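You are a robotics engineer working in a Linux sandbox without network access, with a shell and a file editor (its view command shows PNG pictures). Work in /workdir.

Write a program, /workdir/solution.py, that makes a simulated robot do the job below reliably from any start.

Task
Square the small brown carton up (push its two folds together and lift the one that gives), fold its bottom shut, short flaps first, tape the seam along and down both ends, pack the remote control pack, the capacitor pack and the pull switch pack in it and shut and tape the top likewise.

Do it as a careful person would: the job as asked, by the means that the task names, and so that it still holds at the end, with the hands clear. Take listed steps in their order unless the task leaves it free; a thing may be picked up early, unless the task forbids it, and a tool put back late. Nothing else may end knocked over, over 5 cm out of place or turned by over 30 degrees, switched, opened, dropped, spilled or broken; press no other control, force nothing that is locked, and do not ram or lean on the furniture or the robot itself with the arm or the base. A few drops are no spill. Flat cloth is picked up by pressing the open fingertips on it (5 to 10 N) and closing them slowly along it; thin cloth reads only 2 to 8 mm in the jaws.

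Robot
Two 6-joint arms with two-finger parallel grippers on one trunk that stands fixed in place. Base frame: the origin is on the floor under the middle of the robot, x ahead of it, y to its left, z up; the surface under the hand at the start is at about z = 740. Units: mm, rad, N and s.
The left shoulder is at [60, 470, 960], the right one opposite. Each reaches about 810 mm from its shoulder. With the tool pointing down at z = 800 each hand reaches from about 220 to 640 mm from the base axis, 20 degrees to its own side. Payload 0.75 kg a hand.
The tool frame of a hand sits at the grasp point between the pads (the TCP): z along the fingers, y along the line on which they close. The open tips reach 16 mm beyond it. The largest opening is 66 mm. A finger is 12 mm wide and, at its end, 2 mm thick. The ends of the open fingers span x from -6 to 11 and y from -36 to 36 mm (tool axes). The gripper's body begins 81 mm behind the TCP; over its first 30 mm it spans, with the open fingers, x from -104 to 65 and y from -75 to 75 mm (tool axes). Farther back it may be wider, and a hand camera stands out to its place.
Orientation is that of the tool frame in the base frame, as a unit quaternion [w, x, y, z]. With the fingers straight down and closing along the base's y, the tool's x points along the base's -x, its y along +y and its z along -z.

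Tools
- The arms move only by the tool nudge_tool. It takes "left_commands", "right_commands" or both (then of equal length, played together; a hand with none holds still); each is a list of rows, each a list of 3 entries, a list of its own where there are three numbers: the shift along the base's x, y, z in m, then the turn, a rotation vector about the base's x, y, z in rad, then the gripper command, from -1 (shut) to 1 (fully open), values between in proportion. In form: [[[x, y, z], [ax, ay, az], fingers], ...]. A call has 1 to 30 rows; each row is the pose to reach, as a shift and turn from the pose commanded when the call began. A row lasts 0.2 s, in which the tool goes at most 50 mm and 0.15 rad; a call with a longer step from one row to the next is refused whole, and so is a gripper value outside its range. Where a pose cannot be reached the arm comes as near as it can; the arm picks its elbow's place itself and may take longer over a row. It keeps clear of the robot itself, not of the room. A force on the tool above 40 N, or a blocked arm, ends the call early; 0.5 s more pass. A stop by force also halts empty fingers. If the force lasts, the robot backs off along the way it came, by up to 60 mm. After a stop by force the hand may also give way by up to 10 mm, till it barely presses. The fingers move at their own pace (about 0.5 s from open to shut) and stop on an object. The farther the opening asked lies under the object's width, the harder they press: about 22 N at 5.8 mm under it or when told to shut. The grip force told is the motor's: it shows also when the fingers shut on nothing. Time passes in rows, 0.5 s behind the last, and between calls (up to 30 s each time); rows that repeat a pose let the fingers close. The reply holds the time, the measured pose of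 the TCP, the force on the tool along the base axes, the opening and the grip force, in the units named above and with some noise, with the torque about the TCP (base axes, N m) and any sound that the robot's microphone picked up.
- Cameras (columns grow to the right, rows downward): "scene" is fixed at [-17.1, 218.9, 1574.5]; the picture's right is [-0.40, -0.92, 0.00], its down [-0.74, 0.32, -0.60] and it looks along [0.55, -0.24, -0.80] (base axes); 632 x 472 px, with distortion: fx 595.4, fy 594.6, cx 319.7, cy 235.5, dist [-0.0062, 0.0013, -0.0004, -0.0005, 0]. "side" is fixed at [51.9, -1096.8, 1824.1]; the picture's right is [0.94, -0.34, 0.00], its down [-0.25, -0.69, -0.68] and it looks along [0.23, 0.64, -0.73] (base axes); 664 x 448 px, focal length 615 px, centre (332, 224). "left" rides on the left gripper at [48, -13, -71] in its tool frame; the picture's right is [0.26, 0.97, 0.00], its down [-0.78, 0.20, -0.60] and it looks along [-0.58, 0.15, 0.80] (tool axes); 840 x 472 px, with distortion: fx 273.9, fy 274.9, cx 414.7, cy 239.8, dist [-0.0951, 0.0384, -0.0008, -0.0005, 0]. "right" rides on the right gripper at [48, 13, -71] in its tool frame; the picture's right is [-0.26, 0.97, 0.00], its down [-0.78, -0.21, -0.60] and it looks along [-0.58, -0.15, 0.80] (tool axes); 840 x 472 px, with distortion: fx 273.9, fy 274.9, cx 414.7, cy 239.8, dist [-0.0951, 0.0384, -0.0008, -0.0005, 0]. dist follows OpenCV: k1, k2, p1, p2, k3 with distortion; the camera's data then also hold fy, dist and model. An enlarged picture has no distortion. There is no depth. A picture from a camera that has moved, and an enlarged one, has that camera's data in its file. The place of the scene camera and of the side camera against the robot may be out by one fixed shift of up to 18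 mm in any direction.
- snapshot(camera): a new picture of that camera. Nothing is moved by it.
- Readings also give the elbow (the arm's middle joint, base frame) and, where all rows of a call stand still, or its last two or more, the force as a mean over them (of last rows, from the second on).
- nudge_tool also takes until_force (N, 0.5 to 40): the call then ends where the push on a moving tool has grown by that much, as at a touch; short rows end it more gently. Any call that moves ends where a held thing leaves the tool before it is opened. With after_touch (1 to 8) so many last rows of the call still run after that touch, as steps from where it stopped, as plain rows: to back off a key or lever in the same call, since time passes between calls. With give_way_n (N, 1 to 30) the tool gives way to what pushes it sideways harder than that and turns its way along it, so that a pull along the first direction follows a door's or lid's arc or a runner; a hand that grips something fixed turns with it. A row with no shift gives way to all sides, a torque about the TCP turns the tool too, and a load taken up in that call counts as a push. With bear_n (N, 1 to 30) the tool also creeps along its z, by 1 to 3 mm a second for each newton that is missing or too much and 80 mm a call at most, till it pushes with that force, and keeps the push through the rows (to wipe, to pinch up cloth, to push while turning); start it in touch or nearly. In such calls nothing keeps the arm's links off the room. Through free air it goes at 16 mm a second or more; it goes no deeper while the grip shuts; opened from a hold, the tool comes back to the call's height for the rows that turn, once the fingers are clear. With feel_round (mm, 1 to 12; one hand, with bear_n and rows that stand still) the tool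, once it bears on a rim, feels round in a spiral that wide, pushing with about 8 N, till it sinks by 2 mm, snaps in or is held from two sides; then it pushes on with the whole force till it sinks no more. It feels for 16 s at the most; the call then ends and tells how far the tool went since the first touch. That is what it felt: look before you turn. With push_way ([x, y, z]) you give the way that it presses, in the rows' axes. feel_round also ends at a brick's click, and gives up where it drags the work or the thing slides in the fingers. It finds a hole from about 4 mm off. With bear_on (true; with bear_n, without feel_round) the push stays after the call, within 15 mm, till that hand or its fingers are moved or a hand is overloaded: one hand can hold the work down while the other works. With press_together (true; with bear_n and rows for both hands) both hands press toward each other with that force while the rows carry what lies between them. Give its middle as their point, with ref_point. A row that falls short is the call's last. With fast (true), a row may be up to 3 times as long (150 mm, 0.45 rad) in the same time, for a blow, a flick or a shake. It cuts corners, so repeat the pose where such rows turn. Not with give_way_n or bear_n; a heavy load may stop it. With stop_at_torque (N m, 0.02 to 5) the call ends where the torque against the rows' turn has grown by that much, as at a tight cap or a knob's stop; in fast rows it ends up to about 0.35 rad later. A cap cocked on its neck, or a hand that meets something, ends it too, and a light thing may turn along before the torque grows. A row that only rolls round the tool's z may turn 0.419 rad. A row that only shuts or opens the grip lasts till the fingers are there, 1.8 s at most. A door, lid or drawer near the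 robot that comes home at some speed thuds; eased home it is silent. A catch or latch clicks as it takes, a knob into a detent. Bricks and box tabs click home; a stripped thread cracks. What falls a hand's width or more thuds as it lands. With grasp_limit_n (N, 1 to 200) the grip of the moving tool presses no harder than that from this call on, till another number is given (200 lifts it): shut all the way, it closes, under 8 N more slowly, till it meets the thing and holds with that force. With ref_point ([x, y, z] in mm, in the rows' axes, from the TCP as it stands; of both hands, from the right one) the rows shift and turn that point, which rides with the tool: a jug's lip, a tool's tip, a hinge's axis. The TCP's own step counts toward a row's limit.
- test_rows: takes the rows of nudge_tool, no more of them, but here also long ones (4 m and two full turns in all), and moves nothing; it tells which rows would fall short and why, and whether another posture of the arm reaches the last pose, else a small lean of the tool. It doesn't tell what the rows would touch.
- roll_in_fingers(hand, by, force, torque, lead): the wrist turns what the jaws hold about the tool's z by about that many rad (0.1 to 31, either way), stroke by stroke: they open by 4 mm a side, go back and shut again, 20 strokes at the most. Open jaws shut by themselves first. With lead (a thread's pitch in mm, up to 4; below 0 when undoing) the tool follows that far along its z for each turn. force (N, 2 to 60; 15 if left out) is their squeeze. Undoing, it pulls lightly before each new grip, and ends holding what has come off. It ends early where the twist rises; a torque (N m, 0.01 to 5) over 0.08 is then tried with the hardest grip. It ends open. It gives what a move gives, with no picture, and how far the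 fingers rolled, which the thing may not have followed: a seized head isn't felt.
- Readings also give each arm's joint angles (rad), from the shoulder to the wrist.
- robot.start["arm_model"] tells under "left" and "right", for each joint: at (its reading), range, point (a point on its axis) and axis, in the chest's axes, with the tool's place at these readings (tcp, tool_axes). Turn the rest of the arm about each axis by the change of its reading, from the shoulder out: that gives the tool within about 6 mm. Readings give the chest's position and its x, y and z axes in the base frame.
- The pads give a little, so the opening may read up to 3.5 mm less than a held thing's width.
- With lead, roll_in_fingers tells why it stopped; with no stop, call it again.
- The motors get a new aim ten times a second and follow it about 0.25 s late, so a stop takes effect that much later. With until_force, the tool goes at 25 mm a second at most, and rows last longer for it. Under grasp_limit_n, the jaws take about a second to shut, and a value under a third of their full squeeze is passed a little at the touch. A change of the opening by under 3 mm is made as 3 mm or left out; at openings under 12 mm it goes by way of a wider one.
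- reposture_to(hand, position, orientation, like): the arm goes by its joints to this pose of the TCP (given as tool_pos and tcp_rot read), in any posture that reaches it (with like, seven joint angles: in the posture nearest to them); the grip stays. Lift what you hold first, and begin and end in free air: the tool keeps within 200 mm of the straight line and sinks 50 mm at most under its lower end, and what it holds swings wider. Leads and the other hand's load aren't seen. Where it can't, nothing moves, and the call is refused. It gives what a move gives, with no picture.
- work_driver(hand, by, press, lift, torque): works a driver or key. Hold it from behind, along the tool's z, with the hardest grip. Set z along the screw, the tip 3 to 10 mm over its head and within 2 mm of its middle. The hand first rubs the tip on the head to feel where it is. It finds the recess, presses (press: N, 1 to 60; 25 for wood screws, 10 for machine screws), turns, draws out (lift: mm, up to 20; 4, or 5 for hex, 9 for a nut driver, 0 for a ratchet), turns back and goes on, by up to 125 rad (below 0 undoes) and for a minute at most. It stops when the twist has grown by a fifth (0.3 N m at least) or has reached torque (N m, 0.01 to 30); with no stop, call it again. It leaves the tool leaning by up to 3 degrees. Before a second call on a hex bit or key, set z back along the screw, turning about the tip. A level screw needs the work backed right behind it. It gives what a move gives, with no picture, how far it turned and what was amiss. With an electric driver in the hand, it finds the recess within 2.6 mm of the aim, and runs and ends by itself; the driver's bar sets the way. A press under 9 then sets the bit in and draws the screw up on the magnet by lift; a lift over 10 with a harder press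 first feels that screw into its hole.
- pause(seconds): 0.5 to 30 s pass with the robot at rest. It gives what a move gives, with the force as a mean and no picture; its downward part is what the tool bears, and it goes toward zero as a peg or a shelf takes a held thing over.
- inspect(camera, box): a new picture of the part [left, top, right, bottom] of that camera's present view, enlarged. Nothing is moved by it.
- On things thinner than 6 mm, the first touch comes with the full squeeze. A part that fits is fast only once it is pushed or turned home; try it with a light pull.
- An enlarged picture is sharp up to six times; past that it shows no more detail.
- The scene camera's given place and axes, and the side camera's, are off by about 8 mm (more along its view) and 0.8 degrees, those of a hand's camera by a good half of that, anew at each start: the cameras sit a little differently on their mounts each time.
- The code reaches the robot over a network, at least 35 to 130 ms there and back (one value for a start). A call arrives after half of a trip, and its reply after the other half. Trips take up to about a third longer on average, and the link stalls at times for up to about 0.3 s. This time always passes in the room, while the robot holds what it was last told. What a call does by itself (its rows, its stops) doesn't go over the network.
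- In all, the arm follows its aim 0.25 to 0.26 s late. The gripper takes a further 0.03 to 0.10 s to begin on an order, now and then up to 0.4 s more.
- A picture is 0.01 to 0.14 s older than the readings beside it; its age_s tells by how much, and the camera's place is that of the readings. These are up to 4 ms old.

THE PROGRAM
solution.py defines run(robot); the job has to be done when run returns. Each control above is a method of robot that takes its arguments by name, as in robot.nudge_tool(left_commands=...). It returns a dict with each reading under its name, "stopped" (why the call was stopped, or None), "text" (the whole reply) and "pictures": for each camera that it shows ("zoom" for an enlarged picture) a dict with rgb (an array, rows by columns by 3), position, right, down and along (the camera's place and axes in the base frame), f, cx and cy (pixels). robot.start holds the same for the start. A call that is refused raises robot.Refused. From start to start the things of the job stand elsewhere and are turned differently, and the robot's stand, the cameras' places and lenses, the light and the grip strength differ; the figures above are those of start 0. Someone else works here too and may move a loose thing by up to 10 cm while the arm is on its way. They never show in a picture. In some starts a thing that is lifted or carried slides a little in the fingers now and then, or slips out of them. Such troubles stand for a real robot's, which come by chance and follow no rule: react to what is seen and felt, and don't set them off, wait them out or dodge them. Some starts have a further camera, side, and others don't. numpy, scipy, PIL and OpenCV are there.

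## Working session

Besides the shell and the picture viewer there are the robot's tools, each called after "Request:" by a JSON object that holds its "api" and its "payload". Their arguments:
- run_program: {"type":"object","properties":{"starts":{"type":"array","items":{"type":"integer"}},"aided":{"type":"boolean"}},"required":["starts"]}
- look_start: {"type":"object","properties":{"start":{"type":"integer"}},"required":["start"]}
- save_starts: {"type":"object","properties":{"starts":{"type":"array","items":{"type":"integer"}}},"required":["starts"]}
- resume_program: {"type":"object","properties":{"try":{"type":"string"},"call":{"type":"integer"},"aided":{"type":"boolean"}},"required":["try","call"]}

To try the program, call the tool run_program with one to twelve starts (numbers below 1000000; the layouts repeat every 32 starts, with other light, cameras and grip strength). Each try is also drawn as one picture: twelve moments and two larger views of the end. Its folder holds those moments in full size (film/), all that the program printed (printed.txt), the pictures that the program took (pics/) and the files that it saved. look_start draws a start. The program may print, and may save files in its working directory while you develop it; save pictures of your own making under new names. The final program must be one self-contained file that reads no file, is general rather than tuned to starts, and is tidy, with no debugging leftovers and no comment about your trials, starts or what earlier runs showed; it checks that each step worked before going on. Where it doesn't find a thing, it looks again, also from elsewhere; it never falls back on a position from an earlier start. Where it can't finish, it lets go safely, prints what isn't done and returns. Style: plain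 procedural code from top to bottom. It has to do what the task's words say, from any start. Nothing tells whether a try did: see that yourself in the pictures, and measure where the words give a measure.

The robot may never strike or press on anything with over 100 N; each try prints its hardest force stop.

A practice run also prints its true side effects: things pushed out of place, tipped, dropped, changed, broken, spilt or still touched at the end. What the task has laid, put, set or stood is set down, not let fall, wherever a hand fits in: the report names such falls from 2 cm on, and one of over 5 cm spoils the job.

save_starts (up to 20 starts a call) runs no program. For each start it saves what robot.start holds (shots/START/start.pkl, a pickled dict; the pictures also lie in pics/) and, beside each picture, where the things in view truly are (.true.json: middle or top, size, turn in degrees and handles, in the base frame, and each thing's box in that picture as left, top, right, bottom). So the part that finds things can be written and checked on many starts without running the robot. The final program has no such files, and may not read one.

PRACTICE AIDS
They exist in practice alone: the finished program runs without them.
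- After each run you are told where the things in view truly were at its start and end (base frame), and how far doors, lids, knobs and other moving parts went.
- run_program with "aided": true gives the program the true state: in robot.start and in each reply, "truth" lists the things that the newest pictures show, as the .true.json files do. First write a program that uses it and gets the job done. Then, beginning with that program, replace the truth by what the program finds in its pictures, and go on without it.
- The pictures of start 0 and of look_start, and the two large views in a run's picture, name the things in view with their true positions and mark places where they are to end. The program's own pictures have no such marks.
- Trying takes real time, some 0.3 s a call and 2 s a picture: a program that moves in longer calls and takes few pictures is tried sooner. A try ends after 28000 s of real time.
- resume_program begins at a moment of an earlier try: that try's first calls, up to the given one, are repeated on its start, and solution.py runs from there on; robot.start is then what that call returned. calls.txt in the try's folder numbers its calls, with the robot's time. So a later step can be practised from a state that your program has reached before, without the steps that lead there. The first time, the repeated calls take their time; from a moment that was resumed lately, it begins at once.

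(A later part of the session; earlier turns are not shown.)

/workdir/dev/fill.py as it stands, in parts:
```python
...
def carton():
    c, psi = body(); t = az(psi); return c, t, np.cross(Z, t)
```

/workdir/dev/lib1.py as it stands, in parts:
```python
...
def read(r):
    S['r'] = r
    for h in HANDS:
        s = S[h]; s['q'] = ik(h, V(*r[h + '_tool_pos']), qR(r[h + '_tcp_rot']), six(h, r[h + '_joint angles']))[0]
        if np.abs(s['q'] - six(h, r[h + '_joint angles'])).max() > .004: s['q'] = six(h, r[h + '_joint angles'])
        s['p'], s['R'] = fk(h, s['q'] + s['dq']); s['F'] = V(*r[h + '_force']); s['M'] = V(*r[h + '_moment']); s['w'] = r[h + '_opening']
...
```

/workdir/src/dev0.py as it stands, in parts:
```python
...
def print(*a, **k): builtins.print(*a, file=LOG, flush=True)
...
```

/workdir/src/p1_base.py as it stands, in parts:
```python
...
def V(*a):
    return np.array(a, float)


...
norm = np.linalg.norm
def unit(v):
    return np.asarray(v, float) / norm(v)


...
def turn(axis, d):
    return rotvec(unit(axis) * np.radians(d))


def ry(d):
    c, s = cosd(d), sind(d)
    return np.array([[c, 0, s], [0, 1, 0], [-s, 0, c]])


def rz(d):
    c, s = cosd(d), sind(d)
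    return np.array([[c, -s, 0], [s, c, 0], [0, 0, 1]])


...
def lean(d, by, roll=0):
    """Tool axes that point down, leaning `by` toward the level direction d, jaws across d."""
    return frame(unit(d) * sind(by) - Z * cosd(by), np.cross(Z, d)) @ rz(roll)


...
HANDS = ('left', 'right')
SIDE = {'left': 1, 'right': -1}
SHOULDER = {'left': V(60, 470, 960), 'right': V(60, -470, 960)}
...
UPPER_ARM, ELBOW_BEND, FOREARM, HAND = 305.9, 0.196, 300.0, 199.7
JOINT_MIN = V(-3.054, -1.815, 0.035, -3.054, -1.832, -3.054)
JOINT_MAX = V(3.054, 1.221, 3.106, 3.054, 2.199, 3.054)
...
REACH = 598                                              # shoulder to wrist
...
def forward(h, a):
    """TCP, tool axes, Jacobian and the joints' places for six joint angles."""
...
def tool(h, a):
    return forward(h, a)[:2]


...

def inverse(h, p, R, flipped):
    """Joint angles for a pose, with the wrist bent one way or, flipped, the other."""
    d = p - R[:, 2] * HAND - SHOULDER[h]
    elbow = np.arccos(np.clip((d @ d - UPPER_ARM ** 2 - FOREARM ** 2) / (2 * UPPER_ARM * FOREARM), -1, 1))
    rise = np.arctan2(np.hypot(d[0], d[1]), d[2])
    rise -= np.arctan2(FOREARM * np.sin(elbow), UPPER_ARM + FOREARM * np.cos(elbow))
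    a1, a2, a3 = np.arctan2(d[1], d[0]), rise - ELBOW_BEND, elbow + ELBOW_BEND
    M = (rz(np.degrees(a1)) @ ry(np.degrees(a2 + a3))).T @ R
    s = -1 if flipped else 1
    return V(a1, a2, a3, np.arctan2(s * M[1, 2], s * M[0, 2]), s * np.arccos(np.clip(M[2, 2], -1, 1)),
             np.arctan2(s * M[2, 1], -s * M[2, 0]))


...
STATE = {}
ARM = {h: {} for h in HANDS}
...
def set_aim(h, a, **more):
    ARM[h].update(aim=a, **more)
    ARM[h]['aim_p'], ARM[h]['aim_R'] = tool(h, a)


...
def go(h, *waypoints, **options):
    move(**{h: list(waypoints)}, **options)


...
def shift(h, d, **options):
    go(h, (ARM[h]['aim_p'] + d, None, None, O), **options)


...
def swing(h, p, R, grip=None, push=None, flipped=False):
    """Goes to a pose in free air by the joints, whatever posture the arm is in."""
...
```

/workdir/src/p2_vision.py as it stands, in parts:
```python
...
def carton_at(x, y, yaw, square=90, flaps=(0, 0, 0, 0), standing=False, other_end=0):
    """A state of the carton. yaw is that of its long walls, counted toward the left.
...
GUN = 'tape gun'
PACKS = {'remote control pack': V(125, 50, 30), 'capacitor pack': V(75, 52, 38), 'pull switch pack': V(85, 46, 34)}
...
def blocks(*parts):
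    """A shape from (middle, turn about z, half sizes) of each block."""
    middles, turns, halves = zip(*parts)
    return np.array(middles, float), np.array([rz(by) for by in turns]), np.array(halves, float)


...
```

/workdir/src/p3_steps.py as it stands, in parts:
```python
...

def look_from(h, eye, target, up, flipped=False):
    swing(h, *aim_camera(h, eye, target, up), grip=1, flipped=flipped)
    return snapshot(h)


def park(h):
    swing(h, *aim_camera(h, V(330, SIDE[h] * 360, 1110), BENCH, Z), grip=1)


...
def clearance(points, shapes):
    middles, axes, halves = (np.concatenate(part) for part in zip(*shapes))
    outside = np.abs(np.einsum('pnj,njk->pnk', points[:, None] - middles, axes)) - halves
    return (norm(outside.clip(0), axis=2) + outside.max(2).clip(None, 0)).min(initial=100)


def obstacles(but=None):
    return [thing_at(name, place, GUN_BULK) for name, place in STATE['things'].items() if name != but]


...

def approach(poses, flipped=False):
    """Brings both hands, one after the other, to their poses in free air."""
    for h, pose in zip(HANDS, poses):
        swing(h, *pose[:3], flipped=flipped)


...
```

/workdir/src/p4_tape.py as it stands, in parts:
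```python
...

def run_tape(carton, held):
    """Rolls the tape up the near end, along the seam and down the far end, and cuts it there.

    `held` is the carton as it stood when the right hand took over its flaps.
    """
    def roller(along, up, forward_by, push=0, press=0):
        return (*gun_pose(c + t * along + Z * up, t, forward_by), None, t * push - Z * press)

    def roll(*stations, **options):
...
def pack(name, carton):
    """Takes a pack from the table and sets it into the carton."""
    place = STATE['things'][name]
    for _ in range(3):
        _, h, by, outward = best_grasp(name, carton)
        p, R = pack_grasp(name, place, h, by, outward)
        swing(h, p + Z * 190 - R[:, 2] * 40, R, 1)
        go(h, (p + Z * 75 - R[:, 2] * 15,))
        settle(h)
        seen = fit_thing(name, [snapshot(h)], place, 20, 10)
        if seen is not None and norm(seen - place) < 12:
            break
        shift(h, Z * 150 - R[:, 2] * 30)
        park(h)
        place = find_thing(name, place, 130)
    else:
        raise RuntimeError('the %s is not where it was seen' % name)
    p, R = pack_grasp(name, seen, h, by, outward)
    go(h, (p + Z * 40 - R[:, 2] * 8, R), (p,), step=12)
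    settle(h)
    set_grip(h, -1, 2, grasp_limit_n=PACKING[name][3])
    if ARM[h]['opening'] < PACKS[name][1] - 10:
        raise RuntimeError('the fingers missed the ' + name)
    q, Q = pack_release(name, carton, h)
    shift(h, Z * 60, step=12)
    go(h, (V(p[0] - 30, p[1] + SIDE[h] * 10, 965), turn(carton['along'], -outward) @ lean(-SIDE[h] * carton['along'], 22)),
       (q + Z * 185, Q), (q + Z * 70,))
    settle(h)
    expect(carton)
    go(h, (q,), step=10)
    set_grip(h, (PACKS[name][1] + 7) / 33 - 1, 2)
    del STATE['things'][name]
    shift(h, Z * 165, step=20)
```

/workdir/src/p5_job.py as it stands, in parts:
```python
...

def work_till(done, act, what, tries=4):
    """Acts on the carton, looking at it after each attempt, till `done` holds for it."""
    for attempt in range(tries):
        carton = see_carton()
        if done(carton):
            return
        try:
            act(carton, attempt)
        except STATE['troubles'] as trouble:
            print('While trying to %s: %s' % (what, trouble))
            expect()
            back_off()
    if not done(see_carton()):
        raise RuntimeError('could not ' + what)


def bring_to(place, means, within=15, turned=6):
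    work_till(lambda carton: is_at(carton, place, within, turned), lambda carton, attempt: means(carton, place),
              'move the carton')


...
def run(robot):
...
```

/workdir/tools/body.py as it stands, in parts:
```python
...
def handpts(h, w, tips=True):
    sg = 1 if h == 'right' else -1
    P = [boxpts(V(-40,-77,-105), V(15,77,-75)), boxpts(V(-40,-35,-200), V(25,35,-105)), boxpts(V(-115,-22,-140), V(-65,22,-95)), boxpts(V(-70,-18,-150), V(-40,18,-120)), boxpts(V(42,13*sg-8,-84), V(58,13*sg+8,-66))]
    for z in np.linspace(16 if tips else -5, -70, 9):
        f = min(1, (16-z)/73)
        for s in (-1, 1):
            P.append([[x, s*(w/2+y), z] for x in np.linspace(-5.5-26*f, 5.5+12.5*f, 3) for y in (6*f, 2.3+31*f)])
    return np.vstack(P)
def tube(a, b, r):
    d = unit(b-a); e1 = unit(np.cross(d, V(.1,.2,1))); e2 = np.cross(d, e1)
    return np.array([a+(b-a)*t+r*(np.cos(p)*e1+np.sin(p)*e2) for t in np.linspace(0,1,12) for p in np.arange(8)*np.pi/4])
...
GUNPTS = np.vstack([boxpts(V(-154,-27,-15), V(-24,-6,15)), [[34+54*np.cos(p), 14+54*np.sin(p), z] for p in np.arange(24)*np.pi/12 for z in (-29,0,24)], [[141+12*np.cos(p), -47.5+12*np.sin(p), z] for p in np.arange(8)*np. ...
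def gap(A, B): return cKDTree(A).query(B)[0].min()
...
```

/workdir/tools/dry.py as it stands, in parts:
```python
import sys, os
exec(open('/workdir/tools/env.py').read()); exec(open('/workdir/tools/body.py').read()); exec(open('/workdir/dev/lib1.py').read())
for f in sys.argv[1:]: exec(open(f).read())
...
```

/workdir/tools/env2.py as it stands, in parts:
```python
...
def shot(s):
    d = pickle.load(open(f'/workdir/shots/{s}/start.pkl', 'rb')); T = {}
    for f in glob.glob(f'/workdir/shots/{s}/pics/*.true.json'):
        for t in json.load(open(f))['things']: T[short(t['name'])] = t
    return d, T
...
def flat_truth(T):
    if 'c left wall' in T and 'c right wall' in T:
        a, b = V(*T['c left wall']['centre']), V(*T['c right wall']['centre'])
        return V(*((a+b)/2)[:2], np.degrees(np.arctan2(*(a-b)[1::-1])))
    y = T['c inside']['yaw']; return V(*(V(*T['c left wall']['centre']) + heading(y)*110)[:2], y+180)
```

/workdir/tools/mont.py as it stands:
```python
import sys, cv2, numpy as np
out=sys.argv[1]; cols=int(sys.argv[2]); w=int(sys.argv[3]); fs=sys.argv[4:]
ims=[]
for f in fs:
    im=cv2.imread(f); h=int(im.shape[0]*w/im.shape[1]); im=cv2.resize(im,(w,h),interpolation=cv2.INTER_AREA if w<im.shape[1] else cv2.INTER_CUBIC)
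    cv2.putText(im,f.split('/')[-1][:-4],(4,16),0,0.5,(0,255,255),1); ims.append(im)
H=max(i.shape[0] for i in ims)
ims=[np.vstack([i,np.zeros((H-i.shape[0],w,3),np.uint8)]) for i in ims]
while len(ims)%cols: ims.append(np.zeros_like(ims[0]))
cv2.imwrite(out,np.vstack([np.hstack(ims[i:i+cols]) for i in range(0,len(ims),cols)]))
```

```bash
cd /workdir; python3 - <<'E'
exec(open('tools/env2.py').read())
d,T=shot(0)
for k,v in T.items(): print(k, {a:b for a,b in v.items() if a!='name'})
E
cat dev/lib1.py | grep -n "def " ; cat dev/steps.py | head -60
```

```text
c {'centre': [415.0, 64.0, 742.0], 'size': [220.0, 101.0, 4.0], 'yaw': -75.0, 'tilt': 0, 'foot_top_z': [740.0, 743.0]}
remote control pack {'centre': [645.0, -129.0, 755.0], 'size': [125.0, 50.0, 30.0], 'yaw': -82.0, 'tilt': 0, 'foot_top_z': [740.0, 770.0], 'box': [269, 289, 281, 310]}
c inside {'top': [372.0, 52.0, 818.0], 'size': [208.0, 138.0], 'yaw': -75.0}
capacitor pack {'centre': [635.0, -303.0, 759.0], 'size': [75.0, 52.0, 38.0], 'yaw': -115.0, 'tilt': 0, 'foot_top_z': [740.0, 778.0]}
pull switch pack {'centre': [533.0, -262.0, 757.0], 'size': [85.0, 46.0, 34.0], 'yaw': -92.0, 'tilt': 0, 'foot_top_z': [740.0, 774.0], 'box': [56, 171, 167, 218]}
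c left bottom {'centre': [324.0, 76.0, 748.0], 'handles': [[301.0, 45.0, 749.0]], 'moves': 'turns', 'axis': [0.26, -0.97, 0.03], 'pivot': [360.0, 85.0, 748.0], 'now': 0.0, 'shut_open': [90.0, 0.0], 'box': [340, 61, 495, 143]}
c left wall {'centre': [406.0, 98.0, 748.0], 'moves': 'turns', 'axis': [-0.97, -0.26, 0.0], 'pivot': [425.0, 25.0, 749.0], 'now': 2.0, 'shut_open': [90.0, 0.0], 'box': [346, 141, 487, 219]}
c front bottom {'centre': [329.0, 41.0, 742.0], 'handles': [[291.0, 67.0, 742.0]], 'moves': 'turns', 'axis': [-0.26, 0.97, 0.0], 'pivot': [366.0, 51.0, 742.0], 'now': 0.0, 'shut_open': [90.0, 0.0], 'box': [333, 56, 495, 137]}
c left top {'centre': [488.0, 119.0, 748.0], 'handles': [[516.0, 127.0, 748.0]], 'moves': 'turns', 'axis': [-0.26, 0.97, -0.03], 'pivot': [451.0, 110.0, 748.0], 'now': 0.0, 'shut_open': [90.0, 0.0], 'box': [358, 218, 472, 267]}
c front top {'centre': [500.0, 87.0, 742.0], 'handles': [[529.0, 94.0, 742.0]], 'moves': 'turns', 'axis': [0.26, -0.97, 0.0], 'pivot': [464.0, 77.0, 742.0], 'now': 0.0, 'shut_open': [90.0, 0.0], 'box': [354, 218, 363, 264]}
c back bottom {'centre': [368.0, -104.0, 751.0], 'handles': [[348.0, -146.0, 751.0]], 'moves': 'turns', 'axis': [0.26, -0.97, 0.0], 'pivot': [404.0, -94.0, 751.0], 'now': 0.0, 'shut_open': [90.0, 0.0], 'box': [112, 52, 346, 141]}
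c back wall {'centre': [453.0, -81.0, 751.0], 'moves': 'turns', 'axis': [-0.97, -0.26, 0.0], 'pivot': [482.0, -187.0, 749.0], 'now': 178.0, 'shut_open': [90.0, 0.0], 'box': [155, 132, 358, 222]}
c right bottom {'centre': [380.0, -137.0, 744.0], 'handles': [[345.0, -122.0, 744.0]], 'moves': 'turns', 'axis': [-0.26, 0.97, -0.03], 'pivot': [417.0, -127.0, 744.0], 'now': -0.0, 'shut_open': [90.0, 0.0]}
c right wall {'centre': [463.0, -115.0, 744.0], 'moves': 'turns', 'axis': [-0.97, -0.26, 0.0], 'pivot': [443.0, -43.0, 743.0], 'now': 2.0, 'shut_open': [90.0, 0.0]}
red tape gun {'centre': [422.0, 311.0, 769.0], 'size': [307.0, 125.0, 58.0], 'yaw': 9.0, 'tilt': 0, 'foot_top_z': [740.0, 798.0], 'handles': [[332.0, 280.0, 769.0]], 'box': [491, 111, 641, 336]}
c back top {'centre': [539.0, -58.0, 751.0], 'handles': [[568.0, -51.0, 751.0]], 'moves': 'turns', 'axis': [-0.26, 0.97, 0.0], 'pivot': [502.0, -68.0, 751.0], 'now': 0.0, 'shut_open': [90.0, 0.0], 'box': [290, 219, 359, 268]}
2:def sag(h, a):
9:def tilt(d, deg, roll=0):
13:def az(deg): return rz(deg) @ X
14:def call(name, **k):
21:def read(r):
27:def init(robot, cal=None, resume=None):
39:def mark(name):
43:def lead(h, a, F):
47:def play(rows, **k):
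72:def sync(h):
76:def check(h, a, D):
78:def path(step=30, astep=.11, hold=0, joint=False, qstep=None, **k):
110:def ik_free(h, p, R, near):
117:def go(h, p=None, R=None, g=None, push=None, **k): return path(**{h: [(p, R, g, push)]}, **k)
118:def by(h, d, **k): return go(h, S[h]['cp'] + V(*d), **k)
119:def trim(*hs, n=1):
127:def st(tag='', hands=HANDS):
129:def true_cam(h, cam):
131:def aim(h, P, d, up, dist):
139:def corner(h): return S[h]['p'] + S[h]['R'] @ FRONT
140:def branch(h, p, R, flip):
145:def jump(h, p, R, g=None, push=None, flip=False):
153:def both(*ps, **k):
def place(c1, psi):
    c, t, k = carton()
    def pinch(c, t, up, g):
        k = np.cross(Z, t); return (c + k*76.6 + Z*(127-50+up), frame(-Z, -k), g)
    jump('left', *pinch(c, t, 90, .3)); trim('left')
    path(left=[pinch(c, t, 0, .3)], step=15); trim('left'); go('left', g=-1, hold=1)
    path(left=[pinch(V(*c1, c[2]), az(psi), 1, -1)], step=10, astep=.06, hold=1)
    go('left', g=.3, hold=1); by('left', Z*90); st('placed'); tr()
def shorts():
    c, t, k = carton()
    def tip(sg, ang, r, up=0):
        P = c + t*sg*110 + Z*47.5 + r*(Z*cosd(ang) - t*sg*sind(ang)) + (3 + up)*(Z*sind(ang) + t*sg*cosd(ang))
        R = tilt(-t*sg, 15, -90); P = P - R[:, 0]*12; R = rv(np.cross(R[:, 0], Z)*np.radians(-7)) @ R
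        return (P - R @ V(0, 0, 16), R, -1)
    for h, sg in (('left', 1), ('right', -1)): jump(h, *tip(sg, 60, 45, 60))
    both([tip(sg, 60, 42) for sg in (1, -1)]); trim('left', 'right')
    both(*[[tip(sg, a, 42) for sg in (1, -1)] for a in np.linspace(70, 150, 7)], step=12)
    call('pause', seconds=15); tr()
    both(*[[tip(sg, a, 42) for sg in (1, -1)] for a in np.linspace(148, 60, 5)], [tip(sg, 60, 45, 100) for sg in (1, -1)], step=15)
def longs():
    c, t, k = carton()
    RL = tilt(-k, 30, 180); RR = tilt(rz(55) @ t, 38, 180)
    def L(ang, r=55, up=0, F=0): return (longpt(c, t, 1, ang, r, up) - RL @ V(0, 0, 16), RL, -1, -F*(k*cosd(ang) + Z*sind(ang)))
    def Rr(ang, r=55, up=0, F=0): return (longpt(c, t, -1, ang, r, up+2, 0) - RR @ V(0, 0, 16), RR, -1, F*(k*cosd(ang) - Z*sind(ang)))
    jump('left', *L(0, 110, 40)); jump('right', *Rr(0, 110, 40))
    both((L(0, 55, 25), Rr(0, 55, 25))); trim('left', 'right')
    both(*[(L(a, F=F), Rr(a, F=F)) for a, F in ((0, 0), (5, 5), (15, 9), (30, 9))], step=5)
    both(*[(L(a, F=F), Rr(a, F=F)) for a, F in ((45, 8), (60, 8), (75, 8), (90, 9))], step=6)
    call('pause', seconds=10); tr()
    both(*[(L(a), Rr(a)) for a in (70, 50, 30)], step=10)
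    path(left=[(S['left']['cp'] + V(0, 60, 70),)], right=[(S['right']['cp'] + V(0, -30, 70),)])
def take_gun():
    G = S['T']['red tape gun']; g = V(*G['centre']); e = az(G['yaw']); n = np.cross(Z, e)
    P = g - e*42 - n*16.5; P[2] = 762; R = frame(-Z, -n)
    jump('left', P + Z*150, R, .6)
    go('left', P + Z*50); trim('left')
    go('left', P, step=12); trim('left'); go('left', g=-1, hold=2, grasp_limit_n=13); gun()
    by('left', Z*135, step=12); gun()
    go('left', g=-1, hold=3, grasp_limit_n=200)
    by('left', Z*100, step=20); gun()
    if globals().get('DRY'): nominal(48)
    S['left'].update(at=S['gp'] + S['gR'] @ ROLLER, load=3.4, cg=S['gp'] + S['gR'] @ V(25, 0, -5))
    go('left', *gunpose(V(400, 330, 900), az(90), 0), joint=True); go('left', *gunpose(V(260, 230, 980), az(50), 0)); gun()
def G(s, z, lean, Fs=0, Fz=0, d=0, yaw=0, **kw):
    c, t, k = S['ctk']; K = np.column_stack([t, k, Z]); T = S['T']
    p, R = gunpose(c + t*s + Z*z + k*d, rz(yaw) @ t, lean); go('left', p, R, None, t*Fs + Z*Fz, **{'step': 8, **kw})
    if globals().get('DRY'): return
    s_ = S['left']; g0 = S['gR'], S['gp']; gun(None); c2, t2, _ = carton(); g = S['gR']
    print(f"[{S['n']}] want", s, z, lean, 'roller', f1((s_['p'] + s_['R'] @ (S['gp'] + g @ ROLLER) - c2) @ K), 'F', np.round(s_['F'] @ K), 'b%.0f p%.1f' % (np.degrees(np.arctan2(g[2, 0], -g[2, 2])), np.degrees(np.arcsin(g[1, 0]))), 'e%.0f' % (-g.T @ S['gp'])[0], 'w', s_['w'], 'box', f1((c2 - c) @ K), round(np.degrees(np.arcsin(t2 @ k))), 'FB %.0f FT %.0f' % (T['c front bottom']['now'], T['c front top']['now']))
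    S['gR'], S['gp'] = g0
def press_flaps(s=60):
    c, t, k = carton()
    go('right', *hold(c, t, s, 70, a=25)); trim('right')
    path(right=[hold(c, t, s, u, F, a=a) for u, F, a in ((35, 0, 25), (22, 3, 32), (8, 7, 44), (0, 10, 50), (0, 12, 50))], step=8); st(); tr()
def blade(A):
    s_ = S['left']; g0 = S['gR'], S['gp']; gun(None); c, t, k = S['ctk']; K = np.column_stack([t, Z])
    W = lambda x: (s_['p'] + s_['R'] @ (S['gp'] + S['gR'] @ x) - c) @ K
    r, b, o = W(ROLLER), W(V(128, -21.5, 0)), W(V(34, 14, 0)); e = s_['R'] @ S['gR'][:, 0] @ K; S['gR'], S['gp'] = g0
    d = r - A; L = np.linalg.norm(d); ph = np.arctan2(-d[1], d[0]) + np.arcsin(min(1, 12/L)); n = V(-np.sin(ph), -np.cos(ph))
    print('      lean %.0f phi %.0f span %.0f blade' % (np.degrees(np.arctan2(-e[0], -e[1])), np.degrees(ph), np.sqrt(max(0, L*L-144))), f1(b), 'into %.1f' % ((b - A) @ n), 'roll-edge %.0f' % np.linalg.norm(o - V(112.5, 53.3)))
```

```bash
cd /workdir; cat > tools/dry2.py <<'E'
"""dry run of src/p*.py over the layouts: worst reach / clearances per call site"""
import sys, traceback, collections
exec(open('/workdir/tools/env2.py').read()); exec(open('/workdir/tools/body.py').read())
HP = {}
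def body(h, a, w, tips=True):
    p, R, J, pts = forward(h, a); k = (h, round(w), tips)
    if k not in HP: HP[k] = handpts(h, w, tips)
    P = [p + HP[k] @ R.T, tube(pts[2], pts[3], 36), tube(pts[0], pts[2], 42)]
    if h == 'left' and 'gun' in STATE: P.append(p + (STATE['gun'][0] + GUNPTS @ STATE['gun'][1].T) @ R.T)
    return np.vstack(P)
WORST = collections.OrderedDict(); CUR = {}
def site():
    f = sys._getframe(2); out = []
    while f:
        n = f.f_code.co_filename
        if 'src/p' in n and 'p1_' not in n and f.f_code.co_name not in ('look_from', 'approach', 'work_till', '<lambda>', '<listcomp>', 'bring_to', 'run', 'roll'): out.append('%s:%d' % (f.f_code.co_name, f.f_lineno))
        f = f.f_back
    return ' < '.join(out[:2])
def note(s, k, v):
    w = WORST.setdefault(s, {})
    if k not in w or v < w[k][0]: w[k] = (v, CUR['s'])
def check(s, seqs, free):
    n = len(next(iter(seqs.values()))); others = obstacles(GUN if 'gun' in STATE else None) + [CUR['leaf']]
    cart = (STATE['guesses'] or [STATE['carton']])[0]['shape']
    for i in sorted(set(np.linspace(0, n-1, min(n, 12 if free else 7)).astype(int))):
        A = {h: seqs[h][i] if h in seqs else ARM[h]['aim'] for h in HANDS}
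        P = {h: body(h, A[h], ARM[h]['opening']) for h in HANDS}
        note(s, 'gap', gap(P['left'][::2], P['right'][::2]))
        for h in seqs:
            q = P[h]; a = A[h]; p, R, J, pts = forward(h, a); st = q[(q[:, 0] < 150) & (abs(q[:, 1]) < 330)]
            note(s, 'tab', q[:, 2].min() - 740)
            if len(st): note(s, 'stand', st[:, 2].min() - 833)
            if pts[3][0] < 200 and abs(pts[3][1]) < 380: note(s, 'wristz', pts[3][2] - 935)
            note(s, h[0] + 'D', 600 - norm(pts[3] - pts[0]))
            if not free: note(s, h[0] + 'J5', abs(np.degrees(a[4])))
            note(s, h[0] + 'lim', np.degrees(min((a - JOINT_MIN)[[0,1,3,4,5]].min(), (JOINT_MAX - a).min())))
            low = q[q[:, 2] < 1020]
            if len(low):
                note(s, 'things', clearance(low, others)); note(s, 'CART' if free else 'cart', clearance(low, [cart]))
def land(h, a, **k):
    set_aim(h, a, **k); ARM[h].update(read=a, p=ARM[h]['aim_p'], R=ARM[h]['aim_R'])
def play(rows, **o):
    s = site(); check(s, {h: [r[0] for r in rows[h]] for h in rows}, False); CUR['t'] += .2*len(next(iter(rows.values()))) + .8
    for h in rows:
        a, g, push = rows[h][-1]; land(h, a, grip=g, push=push); ARM[h]['opening'] = 33*(g+1)
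        if g == -1 and ('take_gun' in s or 'gun' in STATE and h == 'left'): ARM[h]['opening'] = 18
        if g == -1 and s.startswith('pack:'): ARM[h]['opening'] = 48
    if 'run_tape' in s: STATE['heard'] += 'rip' + (' snap' if 'gun' in STATE and CUR.setdefault('rt', 0) > 9 else ''); CUR['rt'] = CUR.get('rt', 0) + 1
    else: CUR['rt'] = 0
def reposture(h, a, trail):
    a0 = ARM[h].get('aim', a)
    if 'carton' in STATE: check(site(), {h: [a0 + (a - a0)*u for u in np.linspace(0, 1, 12)]}, True)
    CUR['t'] += 1.5 + np.abs(a - a0).max()
    land(h, a, command=tool(h, a), trail=trail, trim=np.zeros(6), push=O); return {'stopped': None}
def wait(t): CUR['t'] += t
def snapshot(h): CUR['t'] += .3; CUR['pics'] += 1; return None
def fit_carton(views, guess): return guess, 1 - .01*[g is guess for g in STATE['guesses']].index(True)
def fit_thing(name, views, guess, *a): return STATE['things'][name]
def back_off(): raise
_view_of = view_of
def survey():
    d, T = CUR['shot']; th = {GUN: T['red tape gun'], **{n: T[n] for n in PACKS}}
    STATE.update(carton=carton_at(*flat_truth(T), 2), guesses=[], edge=CUR['edge'], things={n: V(*t['centre'][:2], t['yaw']) for n, t in th.items()})
    L = [t for n, t in T.items() if 'leaflet' in n or 'easel' in n]
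    CUR['leaf'] = blocks((V(*L[0]['centre']), L[0]['yaw'], V(*L[0]['size'])/2)) if L else blocks((V(2000,0,0), 0, V(1,1,1)))
    for h in HANDS: park(h)
    return True
class Rb:
    class Refused(Exception): pass
args = [a for a in sys.argv[1:] if a.isdigit()]; pat = [a for a in sys.argv[1:] if not a.isdigit()]
for s in [int(a) for a in args] or range(25):
    CUR.update(s=s, shot=shot(s), t=0, pics=0, edge=200); Rb.start = CUR['shot'][0]
    try: run(Rb)
    except Exception as e:
        tb = traceback.extract_tb(e.__traceback__); print(s, 'FAIL', repr(e)[:150], ' '.join('%s:%d' % (f.name, f.lineno) for f in tb[-7:]))
    if args: print(s, 'time', round(CUR['t']), 'pics', CUR['pics'])
LIM = dict(gap=25, tab=8, stand=15, wristz=0, lD=18, rD=18, lJ5=18, rJ5=18, llim=4, rlim=4, things=12, CART=15, cart=-1e9 if 'cart' not in pat else 3)
for s, w in WORST.items():
    bad = ['%s %.0f@%d' % (k, *v) for k, v in w.items() if v[0] < LIM[k]]
    if bad and (not [p for p in pat if p != 'cart'] or any(p in s for p in pat)): print(s.ljust(44), ' '.join(bad))
E
time python3 tools/dry2.py 24
```

```text
24 FAIL KeyError('red tape gun') <module>:73 run:97 <genexpr>:97 survey:62
24 time 3 pics 0
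real	0m0.388s
user	0m0.524s
sys	0m0.032s
```

```bash
cd /workdir; python3 - <<'E'
exec(open('tools/env2.py').read())
import collections
for s in range(32):
    d,T=shot(s)
    print(s,[k for k in T if not k.startswith('c ') and k!='c'], len(glob.glob(f'shots/{s}/pics/*.true.json')))
E
grep -rn "gun" tools/*.py | grep -i "name\|T\[" | head -5
```

```text
0 ['remote control pack', 'capacitor pack', 'pull switch pack', 'red tape gun'] 4
1 ['remote control pack', 'capacitor pack', 'pull switch pack', 'red tape gun'] 4
2 ['remote control pack', 'capacitor pack', 'pull switch pack', 'red tape gun'] 4
3 ['remote control pack', 'capacitor pack', 'pull switch pack', 'red tape gun'] 4
4 ['remote control pack', 'capacitor pack', 'pull switch pack', 'red tape gun'] 4
5 ['remote control pack', 'capacitor pack', 'pull switch pack', 'red tape gun'] 4
6 ['remote control pack', 'capacitor pack', 'pull switch pack', 'red tape gun', 'carton leaflet'] 4
7 ['remote control pack', 'capacitor pack', 'pull switch pack'] 4
8 ['remote control pack', 'capacitor pack', 'pull switch pack', 'red tape gun'] 4
9 ['remote control pack', 'capacitor pack', 'pull switch pack', 'red tape gun', 'blue plug', 'green plug', 'red plug'] 4
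10 ['remote control pack', 'capacitor pack', 'pull switch pack', 'red tape gun', 'carton leaflet'] 4
11 ['remote control pack', 'capacitor pack', 'pull switch pack', 'red tape gun', 'carton leaflet'] 4
12 ['remote control pack', 'capacitor pack', 'pull switch pack'] 4
13 ['remote control pack', 'capacitor pack', 'pull switch pack', 'red tape gun'] 4
14 ['remote control pack', 'capacitor pack', 'pull switch pack', 'red tape gun', 'carton leaflet', 'blue plug'] 4
15 ['remote control pack', 'capacitor pack', 'pull switch pack', 'red tape gun'] 4
16 ['remote control pack', 'capacitor pack', 'pull switch pack'] 4
17 ['remote control pack', 'capacitor pack', 'pull switch pack', 'red tape gun'] 4
18 ['remote control pack', 'capacitor pack', 'pull switch pack', 'red tape gun'] 4
19 ['remote control pack', 'capacitor pack', 'pull switch pack', 'red tape gun'] 4
20 ['remote control pack', 'capacitor pack', 'pull switch pack', 'red tape gun'] 4
21 ['remote control pack', 'capacitor pack', 'pull switch pack', 'red tape gun'] 4
22 ['remote control pack', 'capacitor pack', 'pull switch pack', 'red tape gun'] 4
23 ['remote control pack', 'capacitor pack', 'pull switch pack', 'red tape gun'] 4
24 ['remote control pack', 'capacitor pack', 'pull switch pack'] 4
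25 ['remote control pack', 'capacitor pack', 'pull switch pack', 'red tape gun', 'carton leaflet'] 4
26 ['remote control pack', 'capacitor pack', 'pull switch pack'] 4
27 ['remote control pack', 'capacitor pack', 'pull switch pack', 'red tape gun'] 4
28 ['remote control pack', 'capacitor pack', 'pull switch pack', 'red tape gun'] 4
29 ['remote control pack', 'capacitor pack', 'pull switch pack', 'red tape gun'] 4
30 ['remote control pack', 'capacitor pack', 'pull switch pack', 'red tape gun'] 4
31 ['remote control pack', 'capacitor pack', 'pull switch pack', 'red tape gun', 'carton leaflet'] 4
tools/dry2.py:62:    d, T = CUR['shot']; th = {GUN: T['red tape gun'], **{n: T[n] for n in PACKS}}
```

```bash
cd /workdir; python3 - <<'E'
exec(open('tools/env2.py').read())
for s in (6,9,10,11,14,25):
    d,T=shot(s)
    for k in T:
        if 'plug' in k or 'leaf' in k: print(s,k,{a:b for a,b in T[k].items() if a in('centre','size','yaw')})
E
sed -i "s/th = {GUN: T\['red tape gun'\],/th = {GUN: T.get('red tape gun', shot(25)[1]['red tape gun'] if CUR['s'] > 23 else dict(centre=[410, 380], yaw=10)),/" tools/dry2.py; time python3 tools/dry2.py 24
```

```text
6 carton leaflet {'centre': [701.0, 25.0, 873.0], 'size': [420.0, 193.0, 265.0], 'yaw': -97.0}
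9 blue plug {'centre': [604.0, -458.0, 746.0], 'size': [13.0, 13.0, 46.0], 'yaw': 179.0}
9 green plug {'centre': [640.0, -458.0, 746.0], 'size': [13.0, 13.0, 46.0], 'yaw': 179.0}
9 red plug {'centre': [676.0, -458.0, 746.0], 'size': [13.0, 13.0, 46.0], 'yaw': 179.0}
10 carton leaflet {'centre': [767.0, 78.0, 873.0], 'size': [420.0, 193.0, 265.0], 'yaw': -104.0}
11 carton leaflet {'centre': [784.0, 137.0, 873.0], 'size': [420.0, 193.0, 265.0], 'yaw': -86.0}
14 carton leaflet {'centre': [720.0, 42.0, 873.0], 'size': [420.0, 193.0, 265.0], 'yaw': -86.0}
14 blue plug {'centre': [554.0, -458.0, 746.0], 'size': [13.0, 13.0, 46.0], 'yaw': 179.0}
25 carton leaflet {'centre': [738.0, 60.0, 873.0], 'size': [420.0, 193.0, 265.0], 'yaw': -90.0}
24 time 762 pics 47
open_carton:186 < square_up:42               tab -0@24
open_carton:190 < square_up:42               tab 4@24
open_carton:191 < square_up:42               tab -0@24
open_carton:196 < square_up:42               tab -0@24
open_carton:199 < square_up:42               tab 5@24
open_carton:201 < square_up:42               tab 5@24
fold_short_flaps:304 < shut_and_tape:59      lD 14@24
fold_long_flaps:357 < tape:53                rD 14@24
take_gun:50 < tape:55                        tab 6@24 things 8@24
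take_gun:52 < tape:55                        tab 6@24 things 8@24
run_tape:120 < tape:56                       gap 23@24
run_tape:121 < tape:56                       gap 14@24
put_gun_back:77 < tape:57                    tab 4@24
put_gun_back:79 < tape:57                    tab -46@24
put_gun_back:81 < tape:57                    tab -137@24
put_gun_back:82 < tape:57                    tab -137@24
spread_long_flaps:328 < pack_all:76          lJ5 16@24
spread_long_flaps:330 < pack_all:76          lJ5 16@24
pack:183 < pack_it:82                        rD 16@24
pack:195 < pack_it:82                        tab 3@24 things 6@24
pack:197 < pack_it:82                        tab 3@24 things 6@24
pack:201 < pack_it:82                        things -2@24
pack:202 < pack_it:82                        rD 16@24
real	0m10.929s
user	0m11.040s
sys	0m0.056s
```

```bash
cd /workdir; python3 - <<'E'
s=open('tools/dry2.py').read()
s=s.replace("others = obstacles(GUN if 'gun' in STATE else None) + [CUR['leaf']]","others = obstacles(GUN if 'gun' in STATE or 'take_gun:5' in s else CUR.get('pack') if s.startswith('pack:') else None) + [CUR['leaf']]")
s=s.replace("def back_off(): raise","def back_off(): raise\n_pack = pack\ndef pack(name, carton): CUR['pack'] = name; _pack(name, carton)")
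s=s.replace("            note(s, 'tab', q[:, 2].min() - 740)","            if not s.startswith('put_gun_back'): note(s, 'tab', q[:, 2].min() - 740)")
open('tools/dry2.py','w').write(s)
E
(OMP_NUM_THREADS=1 python3 tools/dry2.py 0 1 2 3 4 5 6 7 8 9 10 11 > /tmp/d1.txt &  OMP_NUM_THREADS=1 python3 tools/dry2.py 12 13 14 15 16 17 18 19 20 21 22 23 > /tmp/d2.txt; wait); grep -hv " time " /tmp/d1.txt; echo; grep -hv " time " /tmp/d2.txt
```

```text
While trying to pack the remote control pack: the right arm cannot reach [ 641. -193.  991.]
Stopped: the right arm cannot reach [ 641. -193.  991.]. Not done: pack the three packs, shut and tape its top.
0 FAIL RuntimeError('the right arm cannot reach [ 641. -193.  991.]') pack_all:83 work_till:29 work_till:25 pack_it:82 pack:61 pack:183 swing:314
While trying to pack the capacitor pack: the right arm cannot reach [ 578. -261. 1004.]
Stopped: the right arm cannot reach [ 578. -261. 1004.]. Not done: pack the three packs, shut and tape its top.
1 FAIL RuntimeError('the right arm cannot reach [ 578. -261. 1004.]') pack_all:83 work_till:29 work_till:25 pack_it:82 pack:61 pack:183 swing:314
While trying to pack the capacitor pack: the right arm cannot reach [ 624. -309. 1004.]
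Stopped: the right arm cannot reach [ 624. -309. 1004.]. Not done: pack the three packs, shut and tape its top.
3 FAIL RuntimeError('the right arm cannot reach [ 624. -309. 1004.]') pack_all:83 work_till:29 work_till:25 pack_it:82 pack:61 pack:183 swing:314
While trying to pack the capacitor pack: the right arm cannot reach [292. 102. 980.]
Stopped: the right arm cannot reach [292. 102. 980.]. Not done: pack the three packs, shut and tape its top.
6 FAIL RuntimeError('the right arm cannot reach [292. 102. 980.]') work_till:25 pack_it:82 pack:61 pack:202 go:294 move:289 plan_rows:272
While trying to pack the capacitor pack: the right arm cannot reach [ 592. -201. 1004.]
Stopped: the right arm cannot reach [ 592. -201. 1004.]. Not done: pack the three packs, shut and tape its top.
7 FAIL RuntimeError('the right arm cannot reach [ 592. -201. 1004.]') pack_all:83 work_till:29 work_till:25 pack_it:82 pack:61 pack:183 swing:314
While trying to pack the capacitor pack: the right arm cannot reach [ 567. -178. 1000.]
Stopped: the right arm cannot reach [ 567. -178. 1000.]. Not done: pack the three packs, shut and tape its top.
10 FAIL RuntimeError('the right arm cannot reach [ 567. -178. 1000.]') pack_all:83 work_till:29 work_till:25 pack_it:82 pack:61 pack:183 swing:314
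open_carton:186 < square_up:42               tab -0@8 things 10@6
open_carton:190 < square_up:42               tab 4@5
open_carton:191 < square_up:42               tab -0@8 things 10@6
open_carton:196 < square_up:42               tab -0@0 things 9@6
open_carton:199 < square_up:42               tab 5@6
open_carton:201 < square_up:42               tab 5@2
drag:264 < shut_and_tape:58                  CART 14@11
fold_short_flaps:304 < shut_and_tape:59      lD 14@0
fold_long_flaps:357 < tape:53                rD 14@0
take_gun:50 < tape:55                        tab 6@1
take_gun:52 < tape:55                        tab 6@0
run_tape:120 < tape:56                       gap 23@0
run_tape:121 < tape:56                       gap 14@2
quarter_turn:232 < tip_over:69               things 2@6
quarter_turn:233 < tip_over:69               things 8@6
spread_long_flaps:328 < pack_all:76          lJ5 16@5
spread_long_flaps:330 < pack_all:76          lJ5 16@5
pack:183 < pack_it:82                        rD 6@1 lD 8@11
pack:184 < pack_it:82                        rD 14@1 things -4@6 lD 15@11
pack:195 < pack_it:82                        tab 2@11 things -4@6
pack:197 < pack_it:82                        tab 2@7 things -4@6
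pack:201 < pack_it:82                        things -4@6
pack:202 < pack_it:82                        rD 11@3 things 1@6

While trying to pack the capacitor pack: the right arm cannot reach [ 603. -332. 1004.]
Stopped: the right arm cannot reach [ 603. -332. 1004.]. Not done: pack the three packs, shut and tape its top.
13 FAIL RuntimeError('the right arm cannot reach [ 603. -332. 1004.]') pack_all:83 work_till:29 work_till:25 pack_it:82 pack:61 pack:183 swing:314
While trying to pack the remote control pack: the right arm cannot reach [ 601. -120.  991.]
Stopped: the right arm cannot reach [ 601. -120.  991.]. Not done: pack the three packs, shut and tape its top.
17 FAIL RuntimeError('the right arm cannot reach [ 601. -120.  991.]') pack_all:83 work_till:29 work_till:25 pack_it:82 pack:61 pack:183 swing:314
While trying to pack the remote control pack: the right arm cannot reach [ 622. -167.  994.]
Stopped: the right arm cannot reach [ 622. -167.  994.]. Not done: pack the three packs, shut and tape its top.
18 FAIL RuntimeError('the right arm cannot reach [ 622. -167.  994.]') pack_all:83 work_till:29 work_till:25 pack_it:82 pack:61 pack:183 swing:314
While trying to pack the remote control pack: the right arm cannot reach [ 612. -142.  942.]
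Stopped: the right arm cannot reach [ 612. -142.  942.]. Not done: pack the three packs, shut and tape its top.
19 FAIL RuntimeError('the right arm cannot reach [ 612. -142.  942.]') work_till:25 pack_it:82 pack:61 pack:202 go:294 move:289 plan_rows:272
While trying to pack the remote control pack: the right arm cannot reach [ 623. -141.  991.]
Stopped: the right arm cannot reach [ 623. -141.  991.]. Not done: pack the three packs, shut and tape its top.
21 FAIL RuntimeError('the right arm cannot reach [ 623. -141.  991.]') pack_all:83 work_till:29 work_till:25 pack_it:82 pack:61 pack:183 swing:314
While trying to pack the capacitor pack: the right arm cannot reach [ 589. -244. 1004.]
Stopped: the right arm cannot reach [ 589. -244. 1004.]. Not done: pack the three packs, shut and tape its top.
22 FAIL RuntimeError('the right arm cannot reach [ 589. -244. 1004.]') pack_all:83 work_till:29 work_till:25 pack_it:82 pack:61 pack:183 swing:314
slide_flat:146 < square_up:41                rD 11@20
slide_flat:147 < square_up:41                rD 13@20
slide_flat:150 < square_up:41                rD 17@20
slide_flat:151 < square_up:41                rD 17@20
open_carton:186 < square_up:42               tab -0@14 things 12@23
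open_carton:190 < square_up:42               tab 4@13
open_carton:191 < square_up:42               tab -0@14 things 12@23
open_carton:196 < square_up:42               tab -0@13 things 11@23
open_carton:199 < square_up:42               tab 5@14
open_carton:201 < square_up:42               tab 5@14
drag:264 < shut_and_tape:58                  lD 18@18
fold_short_flaps:304 < shut_and_tape:59      lD 14@12
fold_long_flaps:357 < tape:53                rD 14@12
take_gun:50 < tape:55                        tab 6@12
take_gun:52 < tape:55                        tab 6@12
run_tape:120 < tape:56                       gap 23@12
run_tape:121 < tape:56                       gap 14@12
run_tape:125 < tape:56                       things 5@14
run_tape:130 < tape:56                       things 8@14
spread_long_flaps:328 < pack_all:76          lJ5 16@14
spread_long_flaps:330 < pack_all:76          lJ5 16@14
pack:183 < pack_it:82                        rD 4@16 lD 13@20
pack:184 < pack_it:82                        rD 11@22
pack:195 < pack_it:82                        tab 2@20 rD 16@22 rlim 3@22 things 8@15
pack:197 < pack_it:82                        tab 2@20 rD 16@22 rlim 3@22 things 8@15
pack:201 < pack_it:82                        rD 17@22
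pack:202 < pack_it:82                        rD 16@14
```

```bash
cd /workdir; python3 tools/mont.py view/a.png 2 640 shots/6/pics/*side.png shots/6/pics/*scene.png shots/14/pics/*side.png shots/14/pics/*scene.png; python3 - <<'E'
exec(open('tools/env2.py').read())
for s in range(25):
    d,T=shot(s)
    print(s, *[V(*T[n]['centre'][:2],T[n]['yaw']).astype(int) for n in PACKS])
E
```

```text
0 [ 645 -129  -82] [ 635 -303 -115] [ 533 -262  -92]
1 [558 -69 -88] [ 569 -229  -74] [ 455 -309  -99]
2 [ 560 -170 -112] [ 584 -300  -99] [ 496 -300  -83]
3 [608 -99 -98] [ 630 -277 -101] [ 512 -262  -91]
4 [ 602  -57 -100] [ 609 -261  -67] [ 466 -301  -80]
5 [506 -50 -89] [ 541 -272  -97] [ 444 -271  -91]
6 [526 -18 -98] [ 533 -184  -85] [ 440 -215 -111]
7 [564  16 -88] [ 598 -169 -100] [ 490 -164 -102]
8 [571 -67 -87] [ 565 -237  -79] [ 446 -291  -82]
9 [ 562  -74 -103] [ 568 -217  -89] [ 481 -212  -90]
10 [557  46 -95] [ 559 -139  -79] [ 468 -195  -74]
11 [607  70 -99] [ 608 -130  -96] [ 509 -156  -96]
12 [558 -71 -90] [ 596 -249  -61] [ 483 -245 -115]
13 [ 582 -145  -66] [ 600 -299  -84] [ 522 -299  -90]
14 [494 -55 -92] [ 550 -231 -118] [ 453 -231  -88]
15 [ 569 -154  -94] [ 589 -354 -107] [ 507 -351  -84]
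16 [588  17 -82] [ 578 -189  -88] [ 507 -141  -91]
17 [599 -56 -77] [ 602 -240  -60] [ 476 -211  -94]
18 [ 618 -110  -73] [ 628 -284  -92] [ 560 -266  -87]
19 [ 653  -92 -109] [ 623 -253  -83] [ 515 -290 -105]
20 [623  60 -91] [ 623 -115  -88] [ 533 -125  -91]
21 [629 -77 -84] [ 625 -253  -76] [ 506 -250  -81]
22 [583 -15 -80] [ 584 -211  -82] [ 470 -260  -70]
23 [ 575 -154  -91] [ 573 -318  -89] [ 469 -361 -107]
24 [573 -40 -91] [ 573 -215  -88] [ 483 -225  -91]
```

View /workdir/view/a.png

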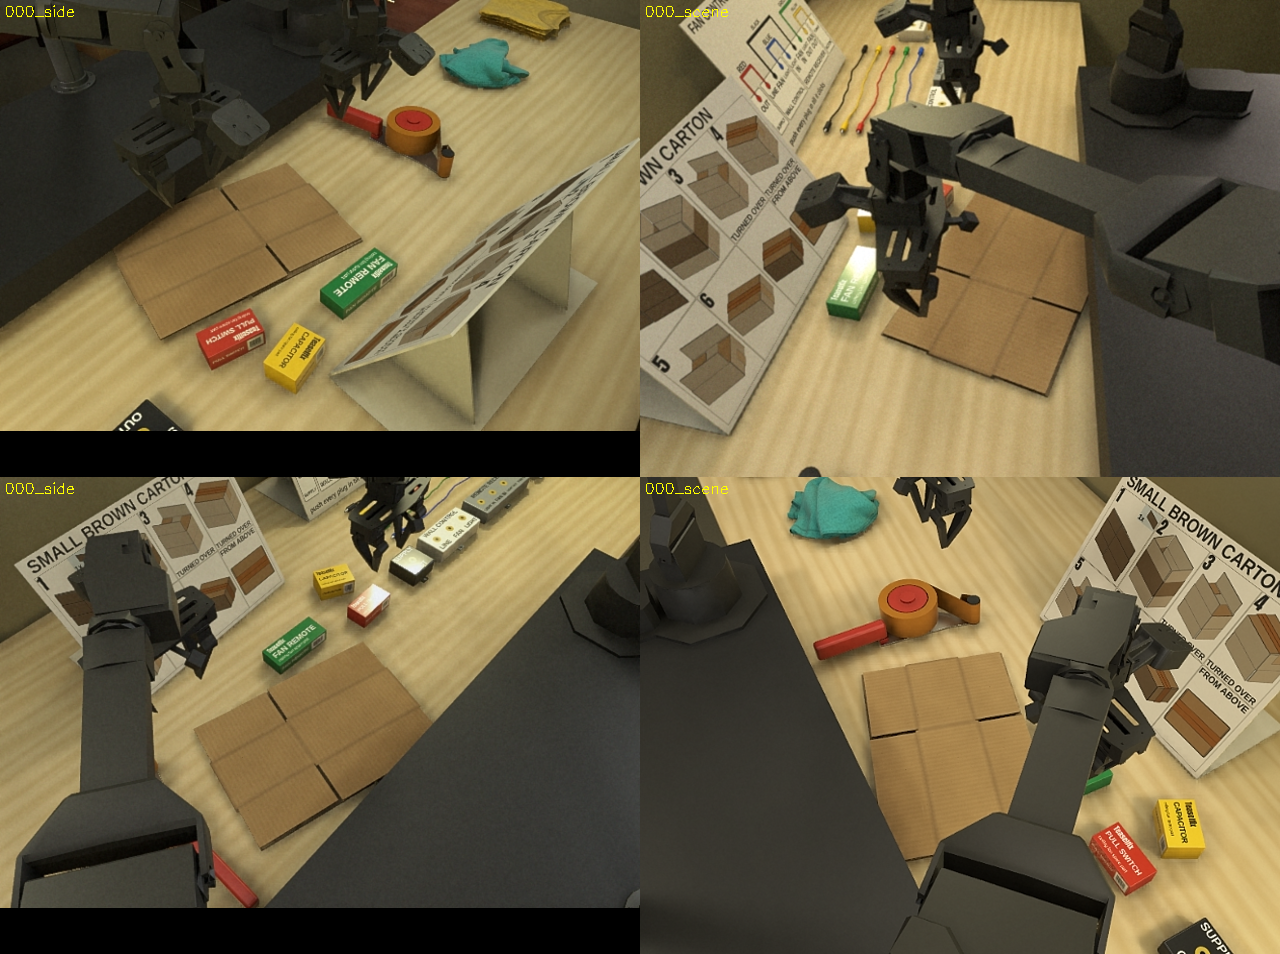

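```bash
cd /workdir; python3 - <<'E'
s=open('src/p1_base.py').read()
s=s.replace('''def inverse(h, p, R, flipped):''','''def drawn_in(h, p, R):
    """The pose, brought toward the shoulder on the level as far as it takes to be within easy reach."""
    d = p - R[:, 2] * HAND - SHOULDER[h]
    return p - unit(d * (1, 1, 0)) * max(0, norm(d[:2]) - np.sqrt((REACH - 18) ** 2 - d[2] ** 2)), R


def inverse(h, p, R, flipped):''')
open('src/p1_base.py','w').write(s)
s=open('src/p4_tape.py').read()
s=s.replace("swing(h, p + Z * 190 - R[:, 2] * 40, R, 1)","swing(h, *drawn_in(h, p + Z * 190 - R[:, 2] * 40, R), 1)")
s=s.replace("""    go(h, (V(p[0] - 30, p[1] + SIDE[h] * 10, 965), turn(carton['along'], -outward) @ lean(-SIDE[h] * carton['along'], 22)),
       (q + Z * 185, Q), (q + Z * 70,))""","""    go(h, drawn_in(h, V(p[0] - 30, p[1] + SIDE[h] * 10, 965), R), drawn_in(h, q + Z * 185, Q), (q + Z * 70,))""")
s=s.replace("""    shift(h, Z * 165, step=20)""","""    go(h, (q + Z * 70,), drawn_in(h, q + Z * 165, Q), step=20)""")
s=s.replace("""        shift(h, Z * 150 - R[:, 2] * 30)
        park(h)""","""        go(h, drawn_in(h, p + Z * 190 - R[:, 2] * 40, R))
        park(h)""")
open('src/p4_tape.py','w').write(s)
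s=open('tools/dry2.py').read()
s=s.replace("""blocks((V(*L[0]['centre']), L[0]['yaw'], V(*L[0]['size'])/2)) if L else blocks((V(2000,0,0), 0, V(1,1,1)))""","""(V(*(L[0]['centre'] if L else (STATE['things']['remote control pack'][0] + 175, STATE['things']['remote control pack'][1] + 70, 873)))[None], (rz(L[0]['yaw'] + 90 if L else 0) @ ry(36))[None], V(3, 210, 164)[None])""")
open('tools/dry2.py','w').write(s)
E
cat > tools/dall.sh <<'E'
#!/bin/bash
cd /workdir; (OMP_NUM_THREADS=1 python3 tools/dry2.py 0 1 2 3 4 5 6 7 8 9 10 11 24 "$@" > /tmp/d1.txt &  OMP_NUM_THREADS=1 python3 tools/dry2.py 12 13 14 15 16 17 18 19 20 21 22 23 "$@" > /tmp/d2.txt; wait); grep -hv " time " /tmp/d1.txt; echo; grep -hv " time " /tmp/d2.txt
E
chmod +x tools/dall.sh; tools/dall.sh cart pack: put_gun look find_thing see_carton park take_gun
```

```text
open_carton:186 < square_up:42               tab -0@8 things 10@6 cart -2@4
open_carton:190 < square_up:42               tab 4@5 cart -2@11
open_carton:191 < square_up:42               tab -0@8 things 10@6 cart -1@2
open_carton:196 < square_up:42               tab -0@0 things 9@6 cart -2@0
open_carton:199 < square_up:42               tab 5@6 cart -2@6
open_carton:201 < square_up:42               tab 5@2 cart -2@5
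take_gun:44 < tape:55                        cart -0@2
take_gun:50 < tape:55                        tab 6@1 cart -0@2
take_gun:52 < tape:55                        tab 6@0 cart -0@2
take_gun:59 < tape:55                        cart -0@2
put_gun_back:81 < tape:57                    cart -1@2
put_gun_back:82 < tape:57                    cart -0@2
put_gun_back:85 < tape:57                    cart -0@2
pack:184 < pack_it:82                        rD 12@0 cart 3@7
pack:195 < pack_it:82                        tab 2@11 rD 10@0 rlim 2@0 things 11@0 cart -0@7
pack:197 < pack_it:82                        tab 2@7 rD 10@0 rlim 2@0 things 11@0
pack:201 < pack_it:82                        rD 10@0 rlim 3@0 cart -1@7
pack:202 < pack_it:82                        rD 14@0 cart 0@7
pack:205 < pack_it:82                        cart -0@7
pack:206 < pack_it:82                        cart -0@9
pack:208 < pack_it:82                        cart -1@6

open_carton:186 < square_up:42               tab -0@14 things 12@23 cart -2@21
open_carton:190 < square_up:42               tab 4@13 cart -2@20
open_carton:191 < square_up:42               tab -0@14 things 12@23 cart -1@15
open_carton:196 < square_up:42               tab -0@13 things 11@23 cart -2@18
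open_carton:199 < square_up:42               tab 5@14 cart -2@14
open_carton:201 < square_up:42               tab 5@14 cart -2@18
take_gun:44 < tape:55                        cart -0@23
take_gun:50 < tape:55                        tab 6@12 cart -2@23
take_gun:52 < tape:55                        tab 6@12 cart -0@23
take_gun:59 < tape:55                        cart -1@23
put_gun_back:81 < tape:57                    cart -1@23
put_gun_back:82 < tape:57                    cart -1@23
put_gun_back:85 < tape:57                    cart -1@23
pack:184 < pack_it:82                        rD 9@18
pack:195 < pack_it:82                        tab 2@20 rD 9@18 rlim 2@21 things 2@18 cart -1@20
pack:197 < pack_it:82                        tab 2@20 rD 9@18 rlim 2@21 things 2@18 cart -1@20
pack:201 < pack_it:82                        rD 7@18 rlim 3@21 things 12@18 cart 2@20
pack:202 < pack_it:82                        rD 13@18
pack:205 < pack_it:82                        cart -0@14
pack:206 < pack_it:82                        cart -0@14
pack:208 < pack_it:82                        cart -1@17
```

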